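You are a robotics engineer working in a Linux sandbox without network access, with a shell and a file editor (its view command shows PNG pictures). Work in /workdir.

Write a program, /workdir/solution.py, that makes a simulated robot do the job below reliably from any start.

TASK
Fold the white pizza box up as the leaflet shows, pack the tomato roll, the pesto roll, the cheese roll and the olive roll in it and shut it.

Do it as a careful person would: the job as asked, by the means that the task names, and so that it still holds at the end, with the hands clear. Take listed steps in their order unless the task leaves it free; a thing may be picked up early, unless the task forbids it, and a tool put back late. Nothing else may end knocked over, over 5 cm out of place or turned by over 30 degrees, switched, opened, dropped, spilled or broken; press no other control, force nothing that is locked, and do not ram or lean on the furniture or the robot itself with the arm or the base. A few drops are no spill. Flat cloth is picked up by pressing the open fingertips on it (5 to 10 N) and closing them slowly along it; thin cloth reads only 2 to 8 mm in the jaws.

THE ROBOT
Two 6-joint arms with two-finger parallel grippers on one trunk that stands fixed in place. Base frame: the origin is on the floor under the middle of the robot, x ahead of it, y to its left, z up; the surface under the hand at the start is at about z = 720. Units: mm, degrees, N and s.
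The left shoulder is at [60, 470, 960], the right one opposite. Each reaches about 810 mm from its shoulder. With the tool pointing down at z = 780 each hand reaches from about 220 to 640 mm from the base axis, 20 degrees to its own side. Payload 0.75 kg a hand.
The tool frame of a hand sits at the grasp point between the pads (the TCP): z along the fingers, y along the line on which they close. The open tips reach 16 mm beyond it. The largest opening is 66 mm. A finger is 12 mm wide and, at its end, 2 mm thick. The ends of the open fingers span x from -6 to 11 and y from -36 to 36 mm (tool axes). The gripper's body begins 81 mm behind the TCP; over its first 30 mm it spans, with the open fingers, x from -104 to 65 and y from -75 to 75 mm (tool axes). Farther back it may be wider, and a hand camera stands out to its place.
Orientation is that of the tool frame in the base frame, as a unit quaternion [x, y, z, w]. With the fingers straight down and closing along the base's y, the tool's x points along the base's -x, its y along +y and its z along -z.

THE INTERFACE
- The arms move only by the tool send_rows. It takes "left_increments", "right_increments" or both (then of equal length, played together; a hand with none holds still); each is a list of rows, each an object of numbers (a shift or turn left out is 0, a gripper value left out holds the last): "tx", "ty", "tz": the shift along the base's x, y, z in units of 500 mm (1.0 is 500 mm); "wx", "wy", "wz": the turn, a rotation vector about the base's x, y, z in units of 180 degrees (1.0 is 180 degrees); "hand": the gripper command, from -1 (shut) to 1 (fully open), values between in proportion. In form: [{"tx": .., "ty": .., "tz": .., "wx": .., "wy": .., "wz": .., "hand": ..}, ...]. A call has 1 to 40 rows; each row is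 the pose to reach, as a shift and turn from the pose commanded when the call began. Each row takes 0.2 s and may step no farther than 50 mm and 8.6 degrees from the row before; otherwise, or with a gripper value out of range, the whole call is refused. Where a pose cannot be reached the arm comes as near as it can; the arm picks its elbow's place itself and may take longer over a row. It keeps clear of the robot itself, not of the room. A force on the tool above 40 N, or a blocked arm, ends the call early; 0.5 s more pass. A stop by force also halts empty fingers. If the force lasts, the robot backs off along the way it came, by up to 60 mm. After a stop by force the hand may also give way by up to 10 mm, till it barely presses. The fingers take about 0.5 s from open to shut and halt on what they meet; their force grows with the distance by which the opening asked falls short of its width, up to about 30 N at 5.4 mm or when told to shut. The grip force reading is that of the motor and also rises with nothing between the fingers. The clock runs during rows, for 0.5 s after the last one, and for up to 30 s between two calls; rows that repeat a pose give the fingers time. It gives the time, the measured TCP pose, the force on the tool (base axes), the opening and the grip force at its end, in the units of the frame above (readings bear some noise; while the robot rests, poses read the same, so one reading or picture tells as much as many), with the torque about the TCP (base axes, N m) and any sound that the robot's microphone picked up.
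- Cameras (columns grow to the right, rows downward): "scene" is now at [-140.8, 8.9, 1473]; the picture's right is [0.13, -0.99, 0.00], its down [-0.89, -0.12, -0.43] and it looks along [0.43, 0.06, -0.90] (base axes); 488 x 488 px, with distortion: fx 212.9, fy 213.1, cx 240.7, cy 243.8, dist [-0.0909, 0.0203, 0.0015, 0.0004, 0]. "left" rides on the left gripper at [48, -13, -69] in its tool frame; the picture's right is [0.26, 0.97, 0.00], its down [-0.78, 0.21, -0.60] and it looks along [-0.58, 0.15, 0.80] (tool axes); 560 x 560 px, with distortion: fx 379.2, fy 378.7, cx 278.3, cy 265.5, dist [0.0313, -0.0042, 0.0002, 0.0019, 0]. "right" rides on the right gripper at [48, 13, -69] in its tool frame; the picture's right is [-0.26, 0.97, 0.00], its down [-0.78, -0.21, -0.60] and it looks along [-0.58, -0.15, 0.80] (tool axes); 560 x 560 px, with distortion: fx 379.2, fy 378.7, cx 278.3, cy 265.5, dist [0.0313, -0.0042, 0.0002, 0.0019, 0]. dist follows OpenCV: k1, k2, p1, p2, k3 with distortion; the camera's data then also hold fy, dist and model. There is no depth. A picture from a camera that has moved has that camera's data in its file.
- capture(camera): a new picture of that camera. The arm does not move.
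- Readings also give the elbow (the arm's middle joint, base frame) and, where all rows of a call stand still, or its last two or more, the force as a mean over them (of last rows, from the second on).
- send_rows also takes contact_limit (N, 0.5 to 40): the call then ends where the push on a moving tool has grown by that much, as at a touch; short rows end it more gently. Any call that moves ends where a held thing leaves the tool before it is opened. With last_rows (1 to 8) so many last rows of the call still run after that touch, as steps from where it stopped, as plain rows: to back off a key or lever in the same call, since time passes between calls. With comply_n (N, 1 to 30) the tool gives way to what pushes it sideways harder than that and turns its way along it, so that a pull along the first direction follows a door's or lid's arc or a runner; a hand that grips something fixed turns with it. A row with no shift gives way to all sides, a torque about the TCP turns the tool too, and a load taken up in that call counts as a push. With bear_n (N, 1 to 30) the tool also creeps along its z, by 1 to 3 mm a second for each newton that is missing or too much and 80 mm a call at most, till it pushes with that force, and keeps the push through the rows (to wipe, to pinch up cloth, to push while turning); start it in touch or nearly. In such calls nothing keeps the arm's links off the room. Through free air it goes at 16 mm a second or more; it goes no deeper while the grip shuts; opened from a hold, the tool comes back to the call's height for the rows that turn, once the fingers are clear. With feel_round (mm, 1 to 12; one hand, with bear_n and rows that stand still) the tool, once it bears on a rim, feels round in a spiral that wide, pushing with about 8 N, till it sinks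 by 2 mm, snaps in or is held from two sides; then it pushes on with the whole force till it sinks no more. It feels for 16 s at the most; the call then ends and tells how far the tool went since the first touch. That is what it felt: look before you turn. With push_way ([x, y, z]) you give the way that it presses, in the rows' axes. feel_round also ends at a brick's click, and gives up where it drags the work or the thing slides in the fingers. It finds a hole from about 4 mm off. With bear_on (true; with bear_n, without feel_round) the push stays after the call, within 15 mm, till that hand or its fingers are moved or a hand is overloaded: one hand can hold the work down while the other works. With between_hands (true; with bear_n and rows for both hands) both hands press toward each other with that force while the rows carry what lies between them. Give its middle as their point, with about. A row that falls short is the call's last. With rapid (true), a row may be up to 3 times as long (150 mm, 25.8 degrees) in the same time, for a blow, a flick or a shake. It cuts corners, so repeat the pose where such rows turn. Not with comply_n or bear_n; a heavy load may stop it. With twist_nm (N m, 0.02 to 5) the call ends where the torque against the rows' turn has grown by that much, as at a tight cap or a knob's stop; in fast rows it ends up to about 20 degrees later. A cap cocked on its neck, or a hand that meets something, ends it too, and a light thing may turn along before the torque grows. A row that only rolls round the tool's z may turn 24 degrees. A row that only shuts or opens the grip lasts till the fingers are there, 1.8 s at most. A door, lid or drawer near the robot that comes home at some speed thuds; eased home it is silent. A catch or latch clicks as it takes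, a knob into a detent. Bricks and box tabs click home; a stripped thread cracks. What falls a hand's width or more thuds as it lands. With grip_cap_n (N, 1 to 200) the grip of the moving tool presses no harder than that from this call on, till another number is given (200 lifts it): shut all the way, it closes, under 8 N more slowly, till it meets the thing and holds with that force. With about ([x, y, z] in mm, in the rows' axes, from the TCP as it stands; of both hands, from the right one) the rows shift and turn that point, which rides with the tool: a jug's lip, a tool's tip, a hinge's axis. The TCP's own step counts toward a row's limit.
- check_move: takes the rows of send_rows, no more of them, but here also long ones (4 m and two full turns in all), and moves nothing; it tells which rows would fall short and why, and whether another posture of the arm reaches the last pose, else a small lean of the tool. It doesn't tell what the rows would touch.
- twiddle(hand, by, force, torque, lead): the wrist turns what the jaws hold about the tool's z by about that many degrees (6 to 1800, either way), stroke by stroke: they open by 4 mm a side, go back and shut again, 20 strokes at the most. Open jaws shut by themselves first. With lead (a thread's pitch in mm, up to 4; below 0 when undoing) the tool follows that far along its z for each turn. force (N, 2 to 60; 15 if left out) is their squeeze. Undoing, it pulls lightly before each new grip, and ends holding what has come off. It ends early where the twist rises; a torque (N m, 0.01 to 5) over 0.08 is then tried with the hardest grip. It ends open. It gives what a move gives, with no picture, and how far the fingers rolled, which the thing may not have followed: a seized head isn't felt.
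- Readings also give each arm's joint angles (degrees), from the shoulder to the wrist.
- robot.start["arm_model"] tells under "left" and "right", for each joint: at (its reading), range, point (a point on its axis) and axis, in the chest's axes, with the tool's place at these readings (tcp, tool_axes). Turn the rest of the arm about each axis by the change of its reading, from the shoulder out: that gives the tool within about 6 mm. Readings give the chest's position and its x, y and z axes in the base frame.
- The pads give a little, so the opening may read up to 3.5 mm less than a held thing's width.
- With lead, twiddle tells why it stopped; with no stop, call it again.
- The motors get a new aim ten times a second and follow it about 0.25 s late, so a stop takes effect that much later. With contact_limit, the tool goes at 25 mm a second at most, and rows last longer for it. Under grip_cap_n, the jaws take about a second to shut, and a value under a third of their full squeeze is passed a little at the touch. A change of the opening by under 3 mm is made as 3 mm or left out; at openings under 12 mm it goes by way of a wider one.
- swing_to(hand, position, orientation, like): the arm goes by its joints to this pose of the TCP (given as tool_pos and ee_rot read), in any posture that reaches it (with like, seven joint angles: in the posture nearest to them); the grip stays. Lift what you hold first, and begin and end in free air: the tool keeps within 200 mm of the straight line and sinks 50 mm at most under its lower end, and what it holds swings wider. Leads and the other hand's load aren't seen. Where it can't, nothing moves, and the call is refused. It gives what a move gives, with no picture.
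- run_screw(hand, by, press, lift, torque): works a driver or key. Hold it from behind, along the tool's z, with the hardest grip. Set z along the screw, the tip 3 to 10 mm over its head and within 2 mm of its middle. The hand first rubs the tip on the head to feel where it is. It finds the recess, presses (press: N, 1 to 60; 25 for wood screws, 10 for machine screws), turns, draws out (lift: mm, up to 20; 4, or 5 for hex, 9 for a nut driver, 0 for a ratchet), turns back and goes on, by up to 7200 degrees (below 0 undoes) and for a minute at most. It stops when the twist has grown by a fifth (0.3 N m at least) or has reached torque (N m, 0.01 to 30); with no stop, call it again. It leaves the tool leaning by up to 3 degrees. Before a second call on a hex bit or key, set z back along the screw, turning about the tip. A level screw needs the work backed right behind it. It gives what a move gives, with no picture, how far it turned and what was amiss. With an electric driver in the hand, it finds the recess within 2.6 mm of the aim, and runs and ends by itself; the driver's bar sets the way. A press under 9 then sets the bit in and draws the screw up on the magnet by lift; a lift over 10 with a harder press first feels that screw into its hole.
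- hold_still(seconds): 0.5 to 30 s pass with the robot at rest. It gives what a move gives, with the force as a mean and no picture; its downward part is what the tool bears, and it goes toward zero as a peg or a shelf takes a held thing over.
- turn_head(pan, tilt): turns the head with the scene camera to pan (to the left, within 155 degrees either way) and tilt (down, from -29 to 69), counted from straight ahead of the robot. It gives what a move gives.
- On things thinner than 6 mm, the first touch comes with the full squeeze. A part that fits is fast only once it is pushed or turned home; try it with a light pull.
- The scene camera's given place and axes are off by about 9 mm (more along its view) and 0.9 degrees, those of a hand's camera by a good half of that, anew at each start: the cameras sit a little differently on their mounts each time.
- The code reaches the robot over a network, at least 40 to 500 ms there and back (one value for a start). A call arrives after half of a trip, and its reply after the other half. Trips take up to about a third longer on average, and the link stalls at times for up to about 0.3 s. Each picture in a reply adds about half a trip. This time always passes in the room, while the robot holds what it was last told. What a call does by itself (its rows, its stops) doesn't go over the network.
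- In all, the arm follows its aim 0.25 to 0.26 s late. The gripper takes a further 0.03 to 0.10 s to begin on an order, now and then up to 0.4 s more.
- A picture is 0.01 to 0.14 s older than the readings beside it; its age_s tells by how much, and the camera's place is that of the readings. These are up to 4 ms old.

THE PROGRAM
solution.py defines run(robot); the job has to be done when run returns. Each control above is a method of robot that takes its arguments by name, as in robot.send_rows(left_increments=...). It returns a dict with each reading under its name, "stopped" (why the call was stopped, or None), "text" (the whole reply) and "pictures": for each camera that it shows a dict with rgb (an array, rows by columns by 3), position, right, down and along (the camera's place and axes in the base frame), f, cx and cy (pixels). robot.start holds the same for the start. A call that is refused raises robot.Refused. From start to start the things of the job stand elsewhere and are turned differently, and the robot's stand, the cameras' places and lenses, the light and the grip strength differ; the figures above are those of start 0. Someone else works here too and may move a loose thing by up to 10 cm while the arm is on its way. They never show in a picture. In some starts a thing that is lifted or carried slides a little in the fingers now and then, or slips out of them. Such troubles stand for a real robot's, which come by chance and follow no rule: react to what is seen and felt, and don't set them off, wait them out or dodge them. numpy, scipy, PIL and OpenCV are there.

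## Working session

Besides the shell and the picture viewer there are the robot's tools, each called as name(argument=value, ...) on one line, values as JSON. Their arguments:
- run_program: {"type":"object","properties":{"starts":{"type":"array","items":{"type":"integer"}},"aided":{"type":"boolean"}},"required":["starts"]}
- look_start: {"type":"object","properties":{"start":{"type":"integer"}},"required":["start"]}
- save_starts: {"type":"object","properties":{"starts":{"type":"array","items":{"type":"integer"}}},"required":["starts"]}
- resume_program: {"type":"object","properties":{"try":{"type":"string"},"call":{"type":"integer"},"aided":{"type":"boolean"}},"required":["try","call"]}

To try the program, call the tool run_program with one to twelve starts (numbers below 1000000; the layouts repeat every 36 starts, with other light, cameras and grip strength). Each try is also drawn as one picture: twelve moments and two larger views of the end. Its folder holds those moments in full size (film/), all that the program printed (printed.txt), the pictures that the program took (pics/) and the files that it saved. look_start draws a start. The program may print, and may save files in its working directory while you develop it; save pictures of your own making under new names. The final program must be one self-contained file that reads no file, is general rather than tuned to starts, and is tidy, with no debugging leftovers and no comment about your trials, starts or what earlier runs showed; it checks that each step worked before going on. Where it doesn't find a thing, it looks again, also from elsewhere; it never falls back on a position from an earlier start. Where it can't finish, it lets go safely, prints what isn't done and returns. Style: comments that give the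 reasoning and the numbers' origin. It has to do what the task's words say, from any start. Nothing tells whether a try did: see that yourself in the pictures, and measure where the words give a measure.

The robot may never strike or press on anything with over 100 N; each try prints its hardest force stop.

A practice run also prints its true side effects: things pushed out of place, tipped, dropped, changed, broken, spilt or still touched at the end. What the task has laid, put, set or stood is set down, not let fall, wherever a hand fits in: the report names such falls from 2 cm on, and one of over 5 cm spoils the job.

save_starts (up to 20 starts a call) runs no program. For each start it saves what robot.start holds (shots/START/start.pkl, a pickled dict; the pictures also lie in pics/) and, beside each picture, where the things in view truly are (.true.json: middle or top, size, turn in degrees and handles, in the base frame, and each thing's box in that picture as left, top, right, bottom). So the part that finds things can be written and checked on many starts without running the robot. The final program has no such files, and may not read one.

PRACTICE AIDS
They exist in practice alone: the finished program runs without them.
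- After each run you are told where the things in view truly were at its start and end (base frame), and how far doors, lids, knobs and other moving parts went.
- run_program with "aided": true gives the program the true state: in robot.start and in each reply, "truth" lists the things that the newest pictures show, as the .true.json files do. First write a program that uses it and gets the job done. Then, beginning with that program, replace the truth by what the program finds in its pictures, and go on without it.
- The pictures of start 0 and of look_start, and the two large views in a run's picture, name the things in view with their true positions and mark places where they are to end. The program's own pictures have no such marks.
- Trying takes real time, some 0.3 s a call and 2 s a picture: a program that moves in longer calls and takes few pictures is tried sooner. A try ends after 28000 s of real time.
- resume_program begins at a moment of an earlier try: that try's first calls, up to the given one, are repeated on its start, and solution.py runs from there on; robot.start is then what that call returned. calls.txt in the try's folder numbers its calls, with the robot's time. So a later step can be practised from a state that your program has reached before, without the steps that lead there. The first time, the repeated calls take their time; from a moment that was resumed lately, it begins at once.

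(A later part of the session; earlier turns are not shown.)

resume_program(try="117_start147", call=249, aided=true)

```text
start 147: the program ran to its end; ended at 566 s after 35 calls; force stops 1, the hardest at 50 N; side effects: none; picture: runs/118_start147/film.png
truly, at the start (base frame, mm): white pizza box middle [356.0, 199.0, 721.0], turned -27.0 degrees; tomato roll middle [274.0, -241.0, 742.0], turned 101.0 degrees; white pizza box inside top [357.0, 200.0, 723.0], turned -27.0 degrees; pesto roll middle [292.0, -329.0, 742.0], turned -179.0 degrees; cheese roll middle [368.0, -223.0, 742.0], turned -99.0 degrees; olive roll middle [386.0, -311.0, 742.0], turned -19.0 degrees; serving board middle [330.0, -276.0, 726.0], turned 101.0 degrees; white pizza box inner wall middle [275.0, 42.0, 721.0], turned to -0.0 degrees (shut 90.0, open 0.0); white pizza box wall top middle [288.0, 67.0, 721.0], turned to -0.0 degrees (shut 90.0, open 0.0); white pizza box front wall middle [301.0, 93.0, 721.0], turned to -0.0 degrees (shut 90.0, open 0.0); white pizza box right front ear middle [412.0, 35.0, 721.0], turned to -0.0 degrees (shut 90.0, open 0.0); teal gym shorts middle [659.0, -324.0, 754.0], its own corners (two of the hem, then the upper outer ends) [[613.0, -314.0, 721.0], [622.0, -443.0, 721.0], [726.0, -442.0, 725.0], [752.0, -294.0, 722.0]], the middle of its top edge [679.0, -400.0, 721.0], 18% lying open; white pizza box left front ear middle [190.0, 149.0, 721.0], turned to -0.0 degrees (shut 90.0, open 0.0); white pizza box right side middle [467.0, 142.0, 721.0], turned to 0.0 degrees (shut 90.0, open 0.0); white pizza box left side middle [245.0, 256.0, 721.0], turned to 0.0 degrees (shut 90.0, open 0.0); white pizza box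 back wall middle [411.0, 305.0, 721.0], turned to -0.0 degrees (shut 90.0, open 0.0)
truly, at the end (base frame, mm): white pizza box middle [416.0, 257.0, 722.0], turned -1.0 degrees; tomato roll middle [274.0, -241.0, 742.0], turned 101.0 degrees; white pizza box inside top [416.0, 258.0, 723.0], turned -1.0 degrees; pesto roll middle [292.0, -329.0, 742.0], turned -179.0 degrees; cheese roll middle [368.0, -223.0, 742.0], turned -99.0 degrees; olive roll middle [386.0, -311.0, 742.0], turned -19.0 degrees; white pizza box left back ear middle [346.0, 350.0, 748.0], turned to 87.6 degrees (shut 90.0, open 0.0); white pizza box left lid wing middle [304.0, 496.0, 722.0], turned to 0.0 degrees (shut 90.0, open 0.0); white pizza box lid middle [419.0, 491.0, 721.0], turned to -0.0 degrees (shut 90.0, open 0.0); white pizza box back wall middle [417.0, 377.0, 722.0], turned to 0.0 degrees (shut 90.0, open 0.0); white pizza box lid flap middle [420.0, 601.0, 722.0], turned to 0.0 degrees (shut 90.0, open 0.0); white pizza box left side middle [316.0, 258.0, 747.0], turned to 88.0 degrees (shut 90.0, open 0.0); white pizza box right back ear middle [536.0, 370.0, 744.0], turned to -34.8 degrees (shut 90.0, open 0.0); white pizza box right lid wing middle [533.0, 493.0, 722.0], turned to 0.0 degrees (shut 90.0, open 0.0); serving board middle [330.0, -276.0, 726.0], turned 101.0 degrees; white pizza box right side middle [519.0, 256.0, 747.0], turned to 81.8 degrees (shut 90.0, open 0.0)
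truly, parts that move: white pizza box inner wall turns from 90 (shut) to 0 (open) degrees: -0 at the start, -0 to 1.3 on the way, 0.2 at the end; white pizza box wall top turns from 90 (shut) to 0 (open) degrees: -0 at the start, -0.1 to 0.7 on the way, -0 at the end; white pizza box front wall turns from 90 (shut) to 0 (open) degrees: -0 at the start, -2.2 to 0.5 on the way, -0.2 at the end; white pizza box right front ear turns from 90 (shut) to 0 (open) degrees: -0 at the start, -67.8 to -0 on the way, -35.1 at the end; white pizza box left front ear turns from 90 (shut) to 0 (open) degrees: -0 at the start, -25.1 to 154.8 on the way, 87.3 at the end; white pizza box right side turns from 90 (shut) to 0 (open) degrees: 0 at the start, 0 to 159.1 on the way, 81.8 at the end; white pizza box left side turns from 90 (shut) to 0 (open) degrees: 0 at the start, 0 to 146.6 on the way, 88 at the end; white pizza box back wall turns from 90 (shut) to 0 (open) degrees: -0 at the start, -0.4 to 0.4 on the way, 0 at the end
 bend(F19 max-35) survey_box survey_box
FAILED 284 GiveUp('the far front ear is not to be seen') ['turn_in_ears:1489', 'fold:1325', 'g:1920', 'look:1083'] [416.0, 257.0] y-1 FS82 FBE-35 NS88 NBE88
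```

```bash
cd /workdir; wc -l src/*; cat src/e_job.py
```

```text
  474 src/a_arm.py
  354 src/b_see.py
   65 src/c_food.py
  402 src/d_bench.py
  592 src/e_job.py
 1887 total


# ----------------------------------------------------------------------------------- the job

# To start a flap: mm behind its crease, degrees of tilt off the table, and the grip in N.
NIPS = ((12, 0.7, 15), (12, 0.3, 17), (10, 1.0, 13))
# The double front wall is a narrow wedge, and pulls the sides upright by their ears.
LOCKED = {'front wall': 90, 'wall top': 82, 'inner wall': 98,
          **{name: 89.5 for name in PANELS if name.endswith(('side', 'ear'))}}
UNROLLED = {'front wall': 50, 'wall top': 38, 'inner wall': 68}  # how it rests if its tabs won't hold
SHUT = {'back wall': 90, 'lid': 90, 'lid flap': 90}
SPRUNG = {'back wall': 52, 'lid': 52, 'lid flap': 70}  # how the creases rest if the lid won't hold
SLOTS = ((40, 38), (-40, 38), (40, -32), (-40, -32))  # (u, v) of the rolls in the box


class Job(Bench):
    """The folds. A crease springs back to three fifths of its deepest bend, 88 degrees at most."""

    attempt = 0  # counts the repeats of a stroke
    level = 0  # by how much the right hand's height reads too high at the front wall

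    def fold(self, name, enough, work, stroke, *creases):
        """Repeat a stroke until the crease is seen to rest at enough degrees."""
        for self.attempt in range(8):
            if self.box.angles[name] >= enough * (1 - 0.015 * self.attempt):
                return
            with suppress(Astray):
                self.slide(self.spot_for(work))
                stroke(name)
                self.look(self.left, name, *creases)
        if self.box.angles[name] < 0.85 * enough:
            raise GiveUp(f'the {name} does not stay folded')

    def expect(self, name, angle):
        self.box = self.box.but(angles={name: angle})

    def astride(self, name, way, tilt, out, height, gap, tip):
        """The hand across a crease on the table, tilted inward, with its inner (-1) or outer (1)
        fingertip so far out from the crease and so high over the table."""
        (origin, axes), (sense, along, lean) = self.box.crease(name), way
        return at(origin + axes @ [out, along, height - CARD / 2],
                  axes @ rx(lean) @ ry(-tilt) @ rz(-90 * sense) @ DOWN, tip * sense * gap)

    def nip(self, name):
        """Start a flat flap: one finger stands behind its crease, the other takes it by its cut
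        edge, and the hand rocks up on the first."""
        arm, angle, top = self.left, self.box.angles[name], 32
        # Both fingers hold by friction alone, so a repeat tries another balance between them.
        behind, clear, squeeze = NIPS[self.attempt % len(NIPS)]
        force = 20  # the joints' friction reads as up to 25 N more, and the robot stops at 40
        width, down = ray(angle) @ [PANELS[name].width, CARD / 2], -force * UP
        behind = min(behind, WIDE - width - 5)
        held, gap, shut = width + behind, min(WIDE, width + behind + 7), width - 5

        def standing(way, tilt, out, gap):
            return self.astride(name, way, tilt, out, CARD, gap, -1)

        def tip(which):
            origin, axes = self.box.crease(name)
            return (arm.tip(which * way[0]) - origin) @ axes

        def rock(tilts):
            return {arm: [(standing(way, tilt, out, held), shut, down) for tilt in tilts]}

        way = arm.choose(product((1, -1), (0, -15, -30, 30), [0]),
                         lambda w: [arm.above(standing(w, 0, -behind, gap), 24)]
                         + [standing(w, tilt, -behind, held) for tilt in np.linspace(0, top, 8)],
                         lambda w: abs(w[1]) / 15)
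        self.land(arm, lambda: standing(way, 0, -behind, gap), gap, force)
        # Rocking onto the outer finger shows at what tilt both of them bear.
        out, _, inner_height = tip(-1)
        self.go(arm, self.astride(name, way, -6, out + gap - 0.3, 0, gap, 1), push=down, degrees=3, rest=1)
        level = np.clip(np.degrees((tip(1)[2] - inner_height) / gap), -4.5, -1)
        # That finger would stick on the table, so it closes in a little above it. But its rounded
        # tip gets a full hold on the cut edge only when it has gone right down again.
        self.go(arm, standing(way, level + clear, out, gap), push=down, degrees=3, rest=1)
        self.go(arm, standing(way, level + clear, out, held), opening=shut, grip_cap_n=8, push=down, rest=4)
        out, held = tip(-1)[0], arm.gap
        self.play(rock([level - 0.7] * (3 if angle < 4 else 0) + [*span(level + clear, 2, 1.8)]))
        self.play(rock(span(2, top, 1.8)), grip_cap_n=squeeze)  # now the inner finger bears the whole push
        self.wait(2)
        gaps = np.linspace(arm.gap, min(WIDE, arm.gap + 12), 5)[1:]
        self.play({arm: [(standing(way, top, out, g), g, part * down)
                         for g, part in zip(gaps, (0.5, 0.2, 0, 0))]})
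        self.go(arm, moved(arm.goal, 8 * UP), moved(arm.goal, 70 * UP), mm=12, free=True)

    def sweep(self, name):
        """Get one finger under a started side and push it right over, to 150 degrees."""
        arm, start, width, goal = self.left, self.box.angles[name], PANELS[name].width, 150
        side = np.sign(PANELS[name].crease[0])

        def pose(way, angle, shift=(0, 0)):
            if angle <= 90:  # the finger's inner face bears on the flap's edge
                point = ray(angle) @ [width, CARD / 2], np.clip(width * ray(angle)[1] - 14, 4, width - 11.5)
            else:  # and then its end on the flap's face
                point = (width - 13) * ray(angle) + CARD / 2 * ray(angle - 90) + [0, CARD / 2]
            return self.astride(name, way, np.interp(angle, [90, 160], [-6, -8]), *np.add(point, shift), gap(angle), 1)

        def gap(angle):
            return np.interp(angle, [30, 90], [56, 40])

        def waypoint(angle, share=1):
            out, up = (np.interp(angle, [start, start + 25, 100, 140], [0, 2, 4, 8]) * ray(angle + 90)
                       - np.interp(angle, [40, 60, 80, 110, 130], [2, 1, 4, 4, 0]) * ray(angle))
            return pose(way, angle), gap(angle), share * self.box.crease(name)[1] @ [out, 0, up]

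        # The side pushes back with up to 15 N. The nearer to the holding hand that push passes,
        # the less it turns the blank.
        self.hold(self.right, np.clip(-2 * self.box.spot[2] - 30 * side, -60, 40 - 32 * side), -135, force=16)
        way = arm.choose(product((1, -1), side * np.arange(-65, 11, 15), -side * np.array([0, 12, 24])),
                         lambda w: [pose(w, a) for a in np.linspace(start, goal + 8, 8)],
                         lambda w: side * w[1] / 2 + abs(w[2]) / 6)
        self.hover(arm, lambda: pose(way, start, (8, 75)), gap(start))
        self.go(arm, pose(way, start, (8, 0)), free=True)
        self.go(arm, pose(way, start), push=waypoint(start)[2], mm=4)
        aim = 138
        reply = self.play({arm: [waypoint(angle) for angle in span(start, aim, 5)]})
        # The crease creeps while it is held. The hand follows it, short of the robot's stop at 40 N.
        for _ in range(8):
            force = 42 if reply['stopped'] else np.linalg.norm(reply['left_contact_force'])
            # A millimetre makes 1.8 degrees; a leaning finger presses with its lower corner.
            short = (arm.pose()[0] - pose(way, goal)[0])[2] - 6 * abs(ray(way[2])[1])
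            aim = min(goal + 10, aim + min(7, 0.6 * (34 - force), 1.5 * short))
            reply = self.play({arm: [waypoint(aim)] * 9})
        self.play({arm: [waypoint(angle, (angle - 112) / (aim - 112)) for angle in span(aim, 112, 11)]})
        self.go(arm, pose(way, 90, (12, 3)), pose(way, 90, (12, 67)), mm=12, free=True)
        self.expect(name, 86)
        for end in ('front', 'back'):  # they have met the front and back walls, and bent back a little
            self.expect(name.replace('side', end + ' ear'), -14)

    def bend(self, name, grip, goal, aims, away=None):
        """Pinch a raised flap grip mm from its crease and turn it to goal degrees and back.

        The hand comes from away, or else from the flap's end; aim is its angle to that end.
        """
        arm, start, rest = self.left, self.box.angles[name], min(88, 0.6 * goal)

        def pose(way, angle):
            (sense, aim), (origin, axes) = way, self.box.crease(name)
            axes = axes @ ry(-angle)
            if away is not None:
                aim *= np.sign(away @ axes[:, 1])
            return at(origin + grip * axes[:, 0], axes @ rz(aim) @ [[0, 0, -1], [-sense, 0, 0], [0, sense, 0]])

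        def back(way, angle):
            return -50 * pose(way, angle)[1][:, 2] if away is None else away

        way = arm.choose(product((1, -1), aims),
                         lambda w: [moved(pose(w, start), back(w, start))]
                         + [pose(w, angle) for angle in np.linspace(start, goal, 12)]
                         + [moved(pose(w, rest), back(w, rest))], lambda w: abs(w[1] - aims[0]) / 2)
        self.pinch(arm, lambda: pose(way, start), back(way, start))
        self.go(arm, *(pose(way, angle) for angle in span(start, goal, 6)), mm=30, rest=1)
        self.wait(6)
        self.go(arm, *(pose(way, angle) for angle in span(goal, rest, 6)), mm=30)
        self.grip(arm, 22, rest=1)
        self.go(arm, moved(arm.goal, back(way, rest)), free=True)
        self.expect(name, rest)

    def get_ready(self):
        self.survey_box()
        self.survey_board()
        for arm in self.arms:
            self.calibrate(arm)
            self.park(arm)
        self.find_table_edge()

    def board_reach(self):
        """How far the board reaches from its middle along y."""
        return 100 * abs(ray(self.board[2])).sum()

    def make_room(self):
        self.look_at_board()
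        if self.board[1] + self.board_reach() > BOARD_LIMIT + 10:
            x = max(np.clip(self.board[0], 380, 405), self.edge + 100)
            self.slide_board(np.array([x, BOARD_LIMIT - self.board_reach(), self.board[2]]))
        self.park(self.right)

    def raise_sides(self):
        self.look(self.left)
        for side in ('far', 'near'):
            name = side + ' side'
            self.fold(name, 10, 'start ' + name, self.nip)
            self.fold(name, 83, name, self.sweep, side + ' front ear', side + ' back ear')
            self.withdraw(self.right)

    def turn_in_ears(self):
        def stroke(name):
            # The right hand holds the far corner of the inner wall for the near ears, and so on.
            self.hold(self.right, 70 if 'near' in name else -55, -175, 30)
            self.bend(name, 42, 158, (90, 80, 100, 70, 110), 65 * UP)

        for side, end in product(('near', 'far'), ('front', 'back')):
            self.fold(f'{side} {end} ear', 82, 'ears', stroke)
        self.withdraw(self.right)

    def start_inner_wall(self):
        self.fold('inner wall', 11, 'ears', self.nip)

    def roll_front(self):
        """Lift the front wall from below, roll it over the ears and pinch it together."""
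        arm, bent = self.right, self.box.angles['inner wall']

        def face(wall, top, inner, distance):
            return outer_face(-1, (51.1, 6.9, distance), (wall, top, inner))

        def press(wall, top, inner, distance, gap, push, below=0):
            return face(wall, top, inner, distance) - [0, below], 40, gap, push

        def straddle(top, inner, distance, height, force):
            """The rear finger on the inner wall, the front one against the front wall."""
            point = face(88, top, inner, distance)
            return point, bearing(point - [-97, height]), np.hypot(*(point - [-97, height])), (0, -force)

        def waypoints(way, steps):
            spin, side_lean = way
            return [(self.across(np.add(point, [0, self.level]), spin, lean, side_lean * max(0, 1 - lean / 46), gap),
                     gap, rz(self.box.spot[2]) @ [0, *push]) for point, lean, gap, push in steps]

        # Each step: the rear fingertip's (v, z), the lean, the opening and the push along (v, z).
        edge = face(0, 0, bent, 49.5)
        under = min(edge[1] - 3, 9)
        # With more lean than this so low down, the hand's body would come onto the rolls.
        lift = [(edge - [12, under], 33, 0, (0, 0)), (edge - [-3, under], 33, 0, (0, 0))]
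        lift += [press(wall, 6, bent + 10, 42, 0, ray(55 - wall), share * under)
                 for wall, share in ((8, 1), (16, 1), (25, 0.9), (35, 0.7), (45, 0.4))]
        lift += [press(58, 6, bent + 10, 36, 0, (1, -1)), press(72, 6, bent + 10, 25, 10, (2, -2.5)),
                 press(82, 6, bent + 8, 20, 20, (2, -4)), press(89, 6, bent + 6, 19, 30, (1.5, -4))]
        over = [press(90, 25, 35, 17, 36, (2.5, -6)), press(90, 50, 38, 17, 38, (0, -9)),
                press(90, 68, 40, 17, 38, (-1.5, -10))]
        # Of two creases the one with more torque gives way. That has to be the wall top's, so once
        # it is started the finger backs up to a shorter lever. It gets past the ears only while the
        # front wall stands between 87 and 91 degrees, so the wall is rocked through that range.
        crease = [press(90, 55, 25, 13, 28, (0, -2)), press(90, 50, 20, 9, 22, (1, -1)),
                  press(90, 65, 30, 9, 25, (1, -9))]
        crease += [press(wall, 88, 35, 9, 32, (0, -16)) for wall in (90, 96, 80, 94, 86)]
        tuck = [straddle(90, 25, 16, 27, 5), straddle(94, 35, 24, 25, 4), straddle(95, 46, 32, 21, 3),
                straddle(95, 54, 40, 14, 3), ((-66, 12), 0, 30, (0, -2))]

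        sprung = self.box.angles['front wall'] > 30
        if sprung:  # the front finger rights the wall again, while the rear one passes over it
            lift, over = [((v, 68), 40, 50, (0, 0)) for v in (-105, -60)], over[-1:]

        self.hold(self.left, -5, 54)
        self.look(arm)
        way = arm.choose(product((0, 180), (0, 10, 20)),
                         lambda w: [pose for pose, *_ in waypoints(w, lift + over + tuck)], lambda w: w[1] / 3)
        if not sprung:  # the lever needs the height more exactly than the camera gives it
            self.land(arm, lambda: self.across((-112, CARD + 1), way[0], 36), 0, 3)
            self.level = np.clip(arm.tip()[2] - TABLE - CARD - 1, -10, 10)
            self.go(arm, self.across((-140, 45), way[0], 36), free=True)
        self.hover(arm, lambda: moved(waypoints(way, lift)[0][0], 60 * UP), lift[0][2])
        self.go(arm, waypoints(way, lift)[0][0], free=True)
        self.trace(arm, waypoints(way, lift[1:]))
        self.trace(arm, waypoints(way, over), mm=3)
        for _ in range(3):
            self.trace(arm, waypoints(way, crease), mm=1.5)
            if not self.trace(arm, waypoints(way, tuck))['stopped']:  # else it has jammed on the ears
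                break
        for gap, height in ((26, 11), (20, 10), (14, 9), (0, 8)):
            middle = -95.5 + max(gap, 10) / 2, height + self.level
            self.go(arm, self.across(middle, way[0], 0, way[1]), opening=gap, rest=2)
< truncated lines 270-317 >
....roll_front()
                else:
                    self.pinch(self.right, lambda: self.across((-90.5, 8), way[0], 0, way[1]), 70 * UP)
                self.seat_front(way)
                if self.clicks or stands():
                    self.press_front()
                    if stands() and self.clicks:
                        return
        if not stands():
            raise GiveUp('the front wall does not lock')

    def lift_lid(self, name):
        """Get under the lid's started flap and raise the back wall, which then rests a third up."""
        arm, bent = self.left, self.box.angles['lid flap']
        start = self.box.angles[name]

        def face(wall, lid, flap, distance):
            return outer_face(1, (51, 178, distance), (wall, lid, flap))

        edge = face(start, 0, bent, 41.5)
        under = min(edge[1] - 3, 9)
        steps = [(edge + [12, -under], 40), (edge + [-5, -under], 40)]
        steps += [(face(wall, min(wall, 8), bent + 2, distance) - [0, share * under], np.interp(wall, [10, 50], [40, 55]))
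                  for wall, share, distance in ((4, 1, 38), (10, 1, 38), (18, 1, 38), (28, 0.8, 38), (38, 0.5, 38),
                                                (48, 0.2, 34), (58, 0, 26), (68, 0, 14), (78, 0, 1), (86, 0, 1), (92, 0, 1))
                  if wall > start]

        def poses(spin):
            return [self.across(point, spin, -lean) for point, lean in steps]

        self.take_front()
        spin = arm.choose((0, 180), poses)
        self.hover(arm, lambda: moved(poses(spin)[0], 70 * UP), 0)
        self.go(arm, poses(spin)[0], free=True)
        self.go(arm, poses(spin)[1], mm=5)
        self.go(arm, *poses(spin)[2:], mm=12)
        self.wait(6)
        # The lid sinks back with the fingers, which end 40 mm beyond the arc of its flap's edge.
        self.go(arm, *(self.across(point, spin, -55) for point in ((125, 238), (195, 232), (285, 240))))
        self.expect(name, 34)

    def raise_back(self):
        self.fold('lid flap', 10, 'front wall', self.nip)
        self.fold('back wall', 24, 'back wall', self.lift_lid, 'lid', 'lid flap')

    def fold_lid_flaps(self):
        def wing(name):
            self.take_front()
            self.bend(name, 33, 164, (60, 65), 75 * self.box.crease('lid flap')[1][:, 0])
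            self.expect('lid flap', 0)  # the hand has brushed it back

        def flap(name):
            self.take_front()
            self.look(self.left, name, 'back wall')
            self.bend(name, 16, 130, (0, 15, -15, 30, -30))

        for name in ('far wing', 'near wing'):
            self.fold(name, 84, name, wing, 'back wall')
        self.fold('lid flap', 70, 'rolls', flap)
        self.park(self.left)
        self.withdraw(self.right)

    def rolls_in(self, view, spot, reach, height):
        """The middle of the underside of each roll that lies on a surface of this height."""
        def surface(top):
            on_board, in_box = ((abs((top[:2] - where[:2]) @ rz(where[2])[:2, :2]) < BOARD_HALF).all()
                                for where in (self.board, self.box.spot))
            return BOARD_HEIGHT if on_board else CARD if in_box else 0

        tops = find_rolls(view, place(spot, [0, 0, height + ROLL_HEIGHT]), reach, 0.31 if height else 0.4)
        return [top - ROLL_HEIGHT * UP for _, top in tops if surface(top) == height]

    def packed_rolls(self):
        self.look(self.right)
        return self.rolls_in(self.shoot(self.right), self.box.spot, 150, CARD)

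    def loose_rolls(self):
        """The rolls on the table, else those on the board; sought farther afield if there are none."""
        def found(view, spot, reach):
            return self.rolls_in(view, spot, reach, 0) + self.rolls_in(view, spot, reach, BOARD_HEIGHT)

        rolls = found(self.look_at_board(), self.board, 260)
        for spot in (self.board, (self.board + self.box.spot) / 2):
            for view in self.views(self.right, place(spot, [0, 0, 0]), 0 if rolls else 3):
                rolls = rolls or found(view, spot, 320)
        return rolls

    def move_roll(self, source, slot, others):
        """Carry a roll to (u, v) in the box, past the other rolls; tells if it was set down."""
        arm, target = self.right, place(self.box.spot, [*slot, CARD + 1])
        rim = np.array([[*ROLL_RADIUS * ray(k), ROLL_HEIGHT] for k in range(0, 360, 15)])
        solid = np.vstack([self.box.cloud(1), board_edges(self.board)[0]]
                          + [other + rim for other in others])
        solid = solid[solid[:, 2] > TABLE + CARD + 3]

        def around(point, heading, lean, height=0):
            """The hand round a roll, its lower corner 3.5 mm above the roll's underside."""
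            axes = rz(arm.heading(point) + heading) @ ry(-lean) @ DOWN
            sink = 8.5 - 6 * ray(lean)[1]
            return at(point + (12 + height) * UP + axes[:, 2] * sink / ray(lean)[0], axes)

        @cache
        def cramp(end, heading, lean):
            """How awkward a grasp is at the source (0) or the target (1), and how near to things."""
            position, axes = pose = around((source, target)[end], heading, lean)
            apart = solid - (position + OPEN_HAND @ axes.T)[:, None]
            room = np.hypot(*apart[apart[..., 2] > -2][:, :2].T).min(initial=12)
            return arm.strain([pose, moved(pose, 65 * UP)]) + abs(heading) / 10 + (12 - room) ** 2

        # The hand keeps its lean on the way, so that the roll stays level.
        spins = range(-150, 151, 10)
        heading, lean = min(product(range(-90, 91, 10), range(0, 36, 5)),
                            key=lambda w: cramp(1, *w) + min(cramp(0, k, w[1]) for k in spins) + w[1] / 3)
        over_box = around(target, heading, lean, 62)
        spin = arm.choose(spins, lambda k: line(around(source, k, lean, 54), over_box, 40, 15),
                          lambda k: cramp(0, k, lean))
        self.move_to(arm, around(source, spin, lean, 65))
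        for reach in (25, 10):  # it may be moved while the hand is on its way
            near = [top for _, top in find_rolls(self.shoot(arm), source + ROLL_HEIGHT * UP, 60)
                    if np.hypot(*(top - source)[:2]) < reach]
            if not near:
                self.rise(arm, 40)
                raise Astray
            source = near[0] - ROLL_HEIGHT * UP
            self.go(arm, around(source, spin, lean, 25), free=True)
        self.feel_down(arm, around(source, spin, lean, 7.5))
        self.go(arm, around(source, spin, lean), mm=5, free=True)
        # Dough keeps a dent from 7 N on, and the grip overshoots a little as it touches.
        self.grip(arm, 0, 3.5, rest=6)
        carry = ((around(source, spin, lean, TABLE + 66 - source[2]), 15), (over_box, 20),
                 (around(target, heading, lean, 12), 15), (around(target, heading, lean), 4))
        for pose, mm in carry:
            if arm.gap > ROLL_RADIUS * 1.5:
                self.go(arm, pose, mm=mm, free=mm > 4, carrying=True, grip_cap_n=5)
        set_down = arm.gap > ROLL_RADIUS * 1.5
        self.grip(arm, 62, 3.5)
        self.rise(arm)
        return set_down

    def pack(self):
        set_down, tries = [], 0  # (u, v) of the rolls that were set down in the box

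        def in_box(roll):
            return ((roll - place(self.box.spot, [0, 0, 0])) @ rz(self.box.spot[2]))[:2]

        for _ in range(12):
            packed = self.packed_rolls()
            # A roll that has slipped and fallen into the box is taken up again and set down.
            packed.sort(key=lambda roll: -min((np.hypot(*(in_box(roll) - spot)) for spot in set_down), default=0))
            tries = tries + 1 if len(packed) > len(set_down) else 0
            if tries > 2:
                set_down = list(map(in_box, packed))
            fallen = len(packed) > len(set_down)
            rolls = packed if fallen else (self.loose_rolls() if len(packed) < len(ROLLS) else [])
            if not rolls:
                break
            others = packed[1:] if fallen else packed + rolls[1:]

            def crowding(slot):
                return sum(max(0, 66 - np.hypot(*(in_box(roll) - slot))) for roll in others)

            slot = min((np.add(slot, shift) for slot in SLOTS for shift in product((0, -10, 10), repeat=2)),
                       key=crowding)
            with suppress(Astray):
                if self.move_roll(rolls[0], slot, others):
                    set_down.append(slot)
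        if len(packed) < len(ROLLS):
            raise GiveUp(f'only {len(packed)} of the rolls are in the box')

    def close_lid(self):
        """The left hand pushes the lid over; the right one holds the box, then guides the flap in."""
        left, right, bent, lead = self.left, self.right, max(self.box.angles['lid'], 0), 0
        start = self.box.angles['back wall'] + bent

        def face(angle, distance):  # the back wall turns until it is upright, and then the lid
            return outer_face(1, (51, distance), (min(angle - bent, 90), max(angle - 90, bent)))

        def brace(angle):
            """One finger presses the lid near its crease, the other backs the back wall."""
            v, z = [95.5, 35] - face(angle, 50)
            return face(angle, 50) + [0, lead], bearing([v, -z]), np.hypot(v, z)

        def pushing(spin, point, lean, gap):
            return self.across(point, spin, -lean, gap=-gap), gap, NO_PUSH

        def horn(point, corner=-1):
            """The right hand with the upper (1) or lower (-1) corner of its fingers' ends at (v, z)."""
            return self.across(point - corner * 6 * ray(42), horn_spin, 42)

        def on_flap(angle, flap):
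            """On the flap's outside, 25 mm from its crease or else just over the front wall."""
            root, point = (outer_face(1, (51, 178, d), (90, angle - 90, flap)) for d in (1, 25))
            return horn(point + (root - point) * max(0, 67 - point[1]) / (root[1] - point[1]), 1)

        def lower(*angles, guided=False):
            """The soft wrist trails by up to 10 mm under the creases' load, so it is led by that."""
            nonlocal lead
            for angle in angles:
                guide = {right: [(on_flap(angle - 2, 101), 40, NO_PUSH)]} if guided else {}
                if self.play({left: [pushing(spin, *brace(angle))], **guide})['stopped']:
                    raise Astray  # the lid has jammed, and forcing it would unfold its flap
                miss = TABLE + face(angle, 50)[1] - left.tip(-ray(spin)[0])[2]
                lead = np.clip(lead + 0.7 * miss, -14, 3)

        # Once the lid's own crease is broken, only a push close to it brings the back wall along.
        lever = 166 if bent < 25 else 45
        steps = [(face(start, lever) + 25 * ray(start - 90) + [25, 0], 50, 0),
                 (face(start, lever) + 8 * ray(start - 90), 50, 0), (face(start + 8, lever), 50, 0)]
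        steps += [(face(angle, min(distance, lever)), lean, gap) for angle, distance, lean, gap in (
            (52, 166, 50, 0), (62, 160, 50, 0), (72, 150, 50, 0), (84, 135, 50, 0), (96, 118, 50, 0),
            (108, 95, 50, 25), (120, 70, 46, 50), (132, 53, 42, 66), (144, 50, 40, 66), (155, 50, 38, 62))
            if angle > start + 8]
        horn_spin = right.choose((90, -90), lambda k: [self.across((-86, z), k, 42) for z in (58, 110)])
        self.land(right, lambda: horn([-91, 54]), 40, 8)
        spin = left.choose((0, 180), lambda k: [pushing(k, *step)[0] for step in steps + [brace(180)]])
        first, behind = pushing(spin, *steps[0])[0], rz(self.box.spot[2]) @ [0, 30, 0]
        self.move_to(left, moved(first, behind + 130 * UP), 0)
        self.go(left, moved(first, behind + 10 * UP), first, free=True)
        with suppress(Astray):
            if self.trace(left, [pushing(spin, *step) for step in steps[1:]], mm=10)['stopped']:
                raise Astray
            self.go(right, horn([-91, 64]), horn([-135, 76]), mm=8)
            lower(156, 158, 160, 160)
            # The flap rests short of a right angle, and needs 7 degrees more than one to clear the wall.
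            flaps = np.linspace(max(self.box.angles['lid flap'] - 30, 30), 101, 8)
            self.go(right, moved(on_flap(158, flaps[0]), -0.6 * behind), free=True)
            self.go(right, *(on_flap(158, flap) for flap in flaps), mm=6)
            lower(160, 162, 164, 166, 168, 170, 172, 173, guided=True)
            self.go(right, horn([-115, 66]), mm=8)
            lower(175, 177, 179)
            # On its way onto the lid the hand also tips in a flap that has landed on the wall.
            self.go(right, horn([-115, 76]), horn([-74, 70]), mm=8)
            self.go(right, horn([-74, 53]), mm=4)
            self.go(right, right.goal, push=-8 * UP, rest=2)
            self.wait(10)
        # The hands leave on ways that would also clear a lid that springs up again.
        self.box = self.box.but(angles=SPRUNG)
        self.rise(left, 110)
        self.park(left)
        self.go(right, *(moved(right.goal, v * behind + z * UP) for v, z in ((-0.2, 13), (-2.5, 57))), mm=6)
        self.park(right)

    def shut(self):
        for _ in range(4):
            with suppress(Astray):
                self.slide(self.spot_for('rolls'))
                self.look(self.left, 'back wall', 'lid', 'lid flap')
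                self.close_lid()
                # Open or shut, the box has much the same outline; but the rolls show only in an
                # open one. The round print on the lid may pass for one of them.
                middle = place(self.box.spot, [0, 0, CARD + ROLL_HEIGHT])
                if not any(len(find_rolls(view, middle, 130)) > 1 for view in self.views(self.right, middle, 2)):
                    self.box = self.box.but(angles=SHUT)
                self.look(self.left, 'lid', 'back wall', 'lid flap')
            if self.box.angles['back wall'] + self.box.angles['lid'] > 172:
                return
        raise GiveUp('the lid does not stay shut')

    def put_board_back(self):
        if self.board_home is None:
            return
        clear = self.board_home[1] + self.board_reach() + 130
        if self.box.spot[1] < clear:
            self.slide(np.array([self.box.spot[0], clear + 10, self.box.spot[2]]))
        self.park(self.left)
        self.slide_board(self.board_home)

    def steps(self):
        return (self.get_ready, self.make_room, self.raise_sides, self.turn_in_ears, self.start_inner_wall,
                self.lock_front, self.raise_back, self.fold_lid_flaps, self.pack, self.shut, self.put_board_back)


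def run(robot):
    job = Job(robot)
    try:
        for step in job.steps():
            step()
        print('The box is folded, packed and shut.')
    except (GiveUp, Astray, robot.Refused) as reason:
        print(f'Not done, from "{step.__name__.replace("_", " ")}" on: {reason}')
    for arm in job.arms:
        with suppress(GiveUp, robot.Refused):
            job.withdraw(arm)
```

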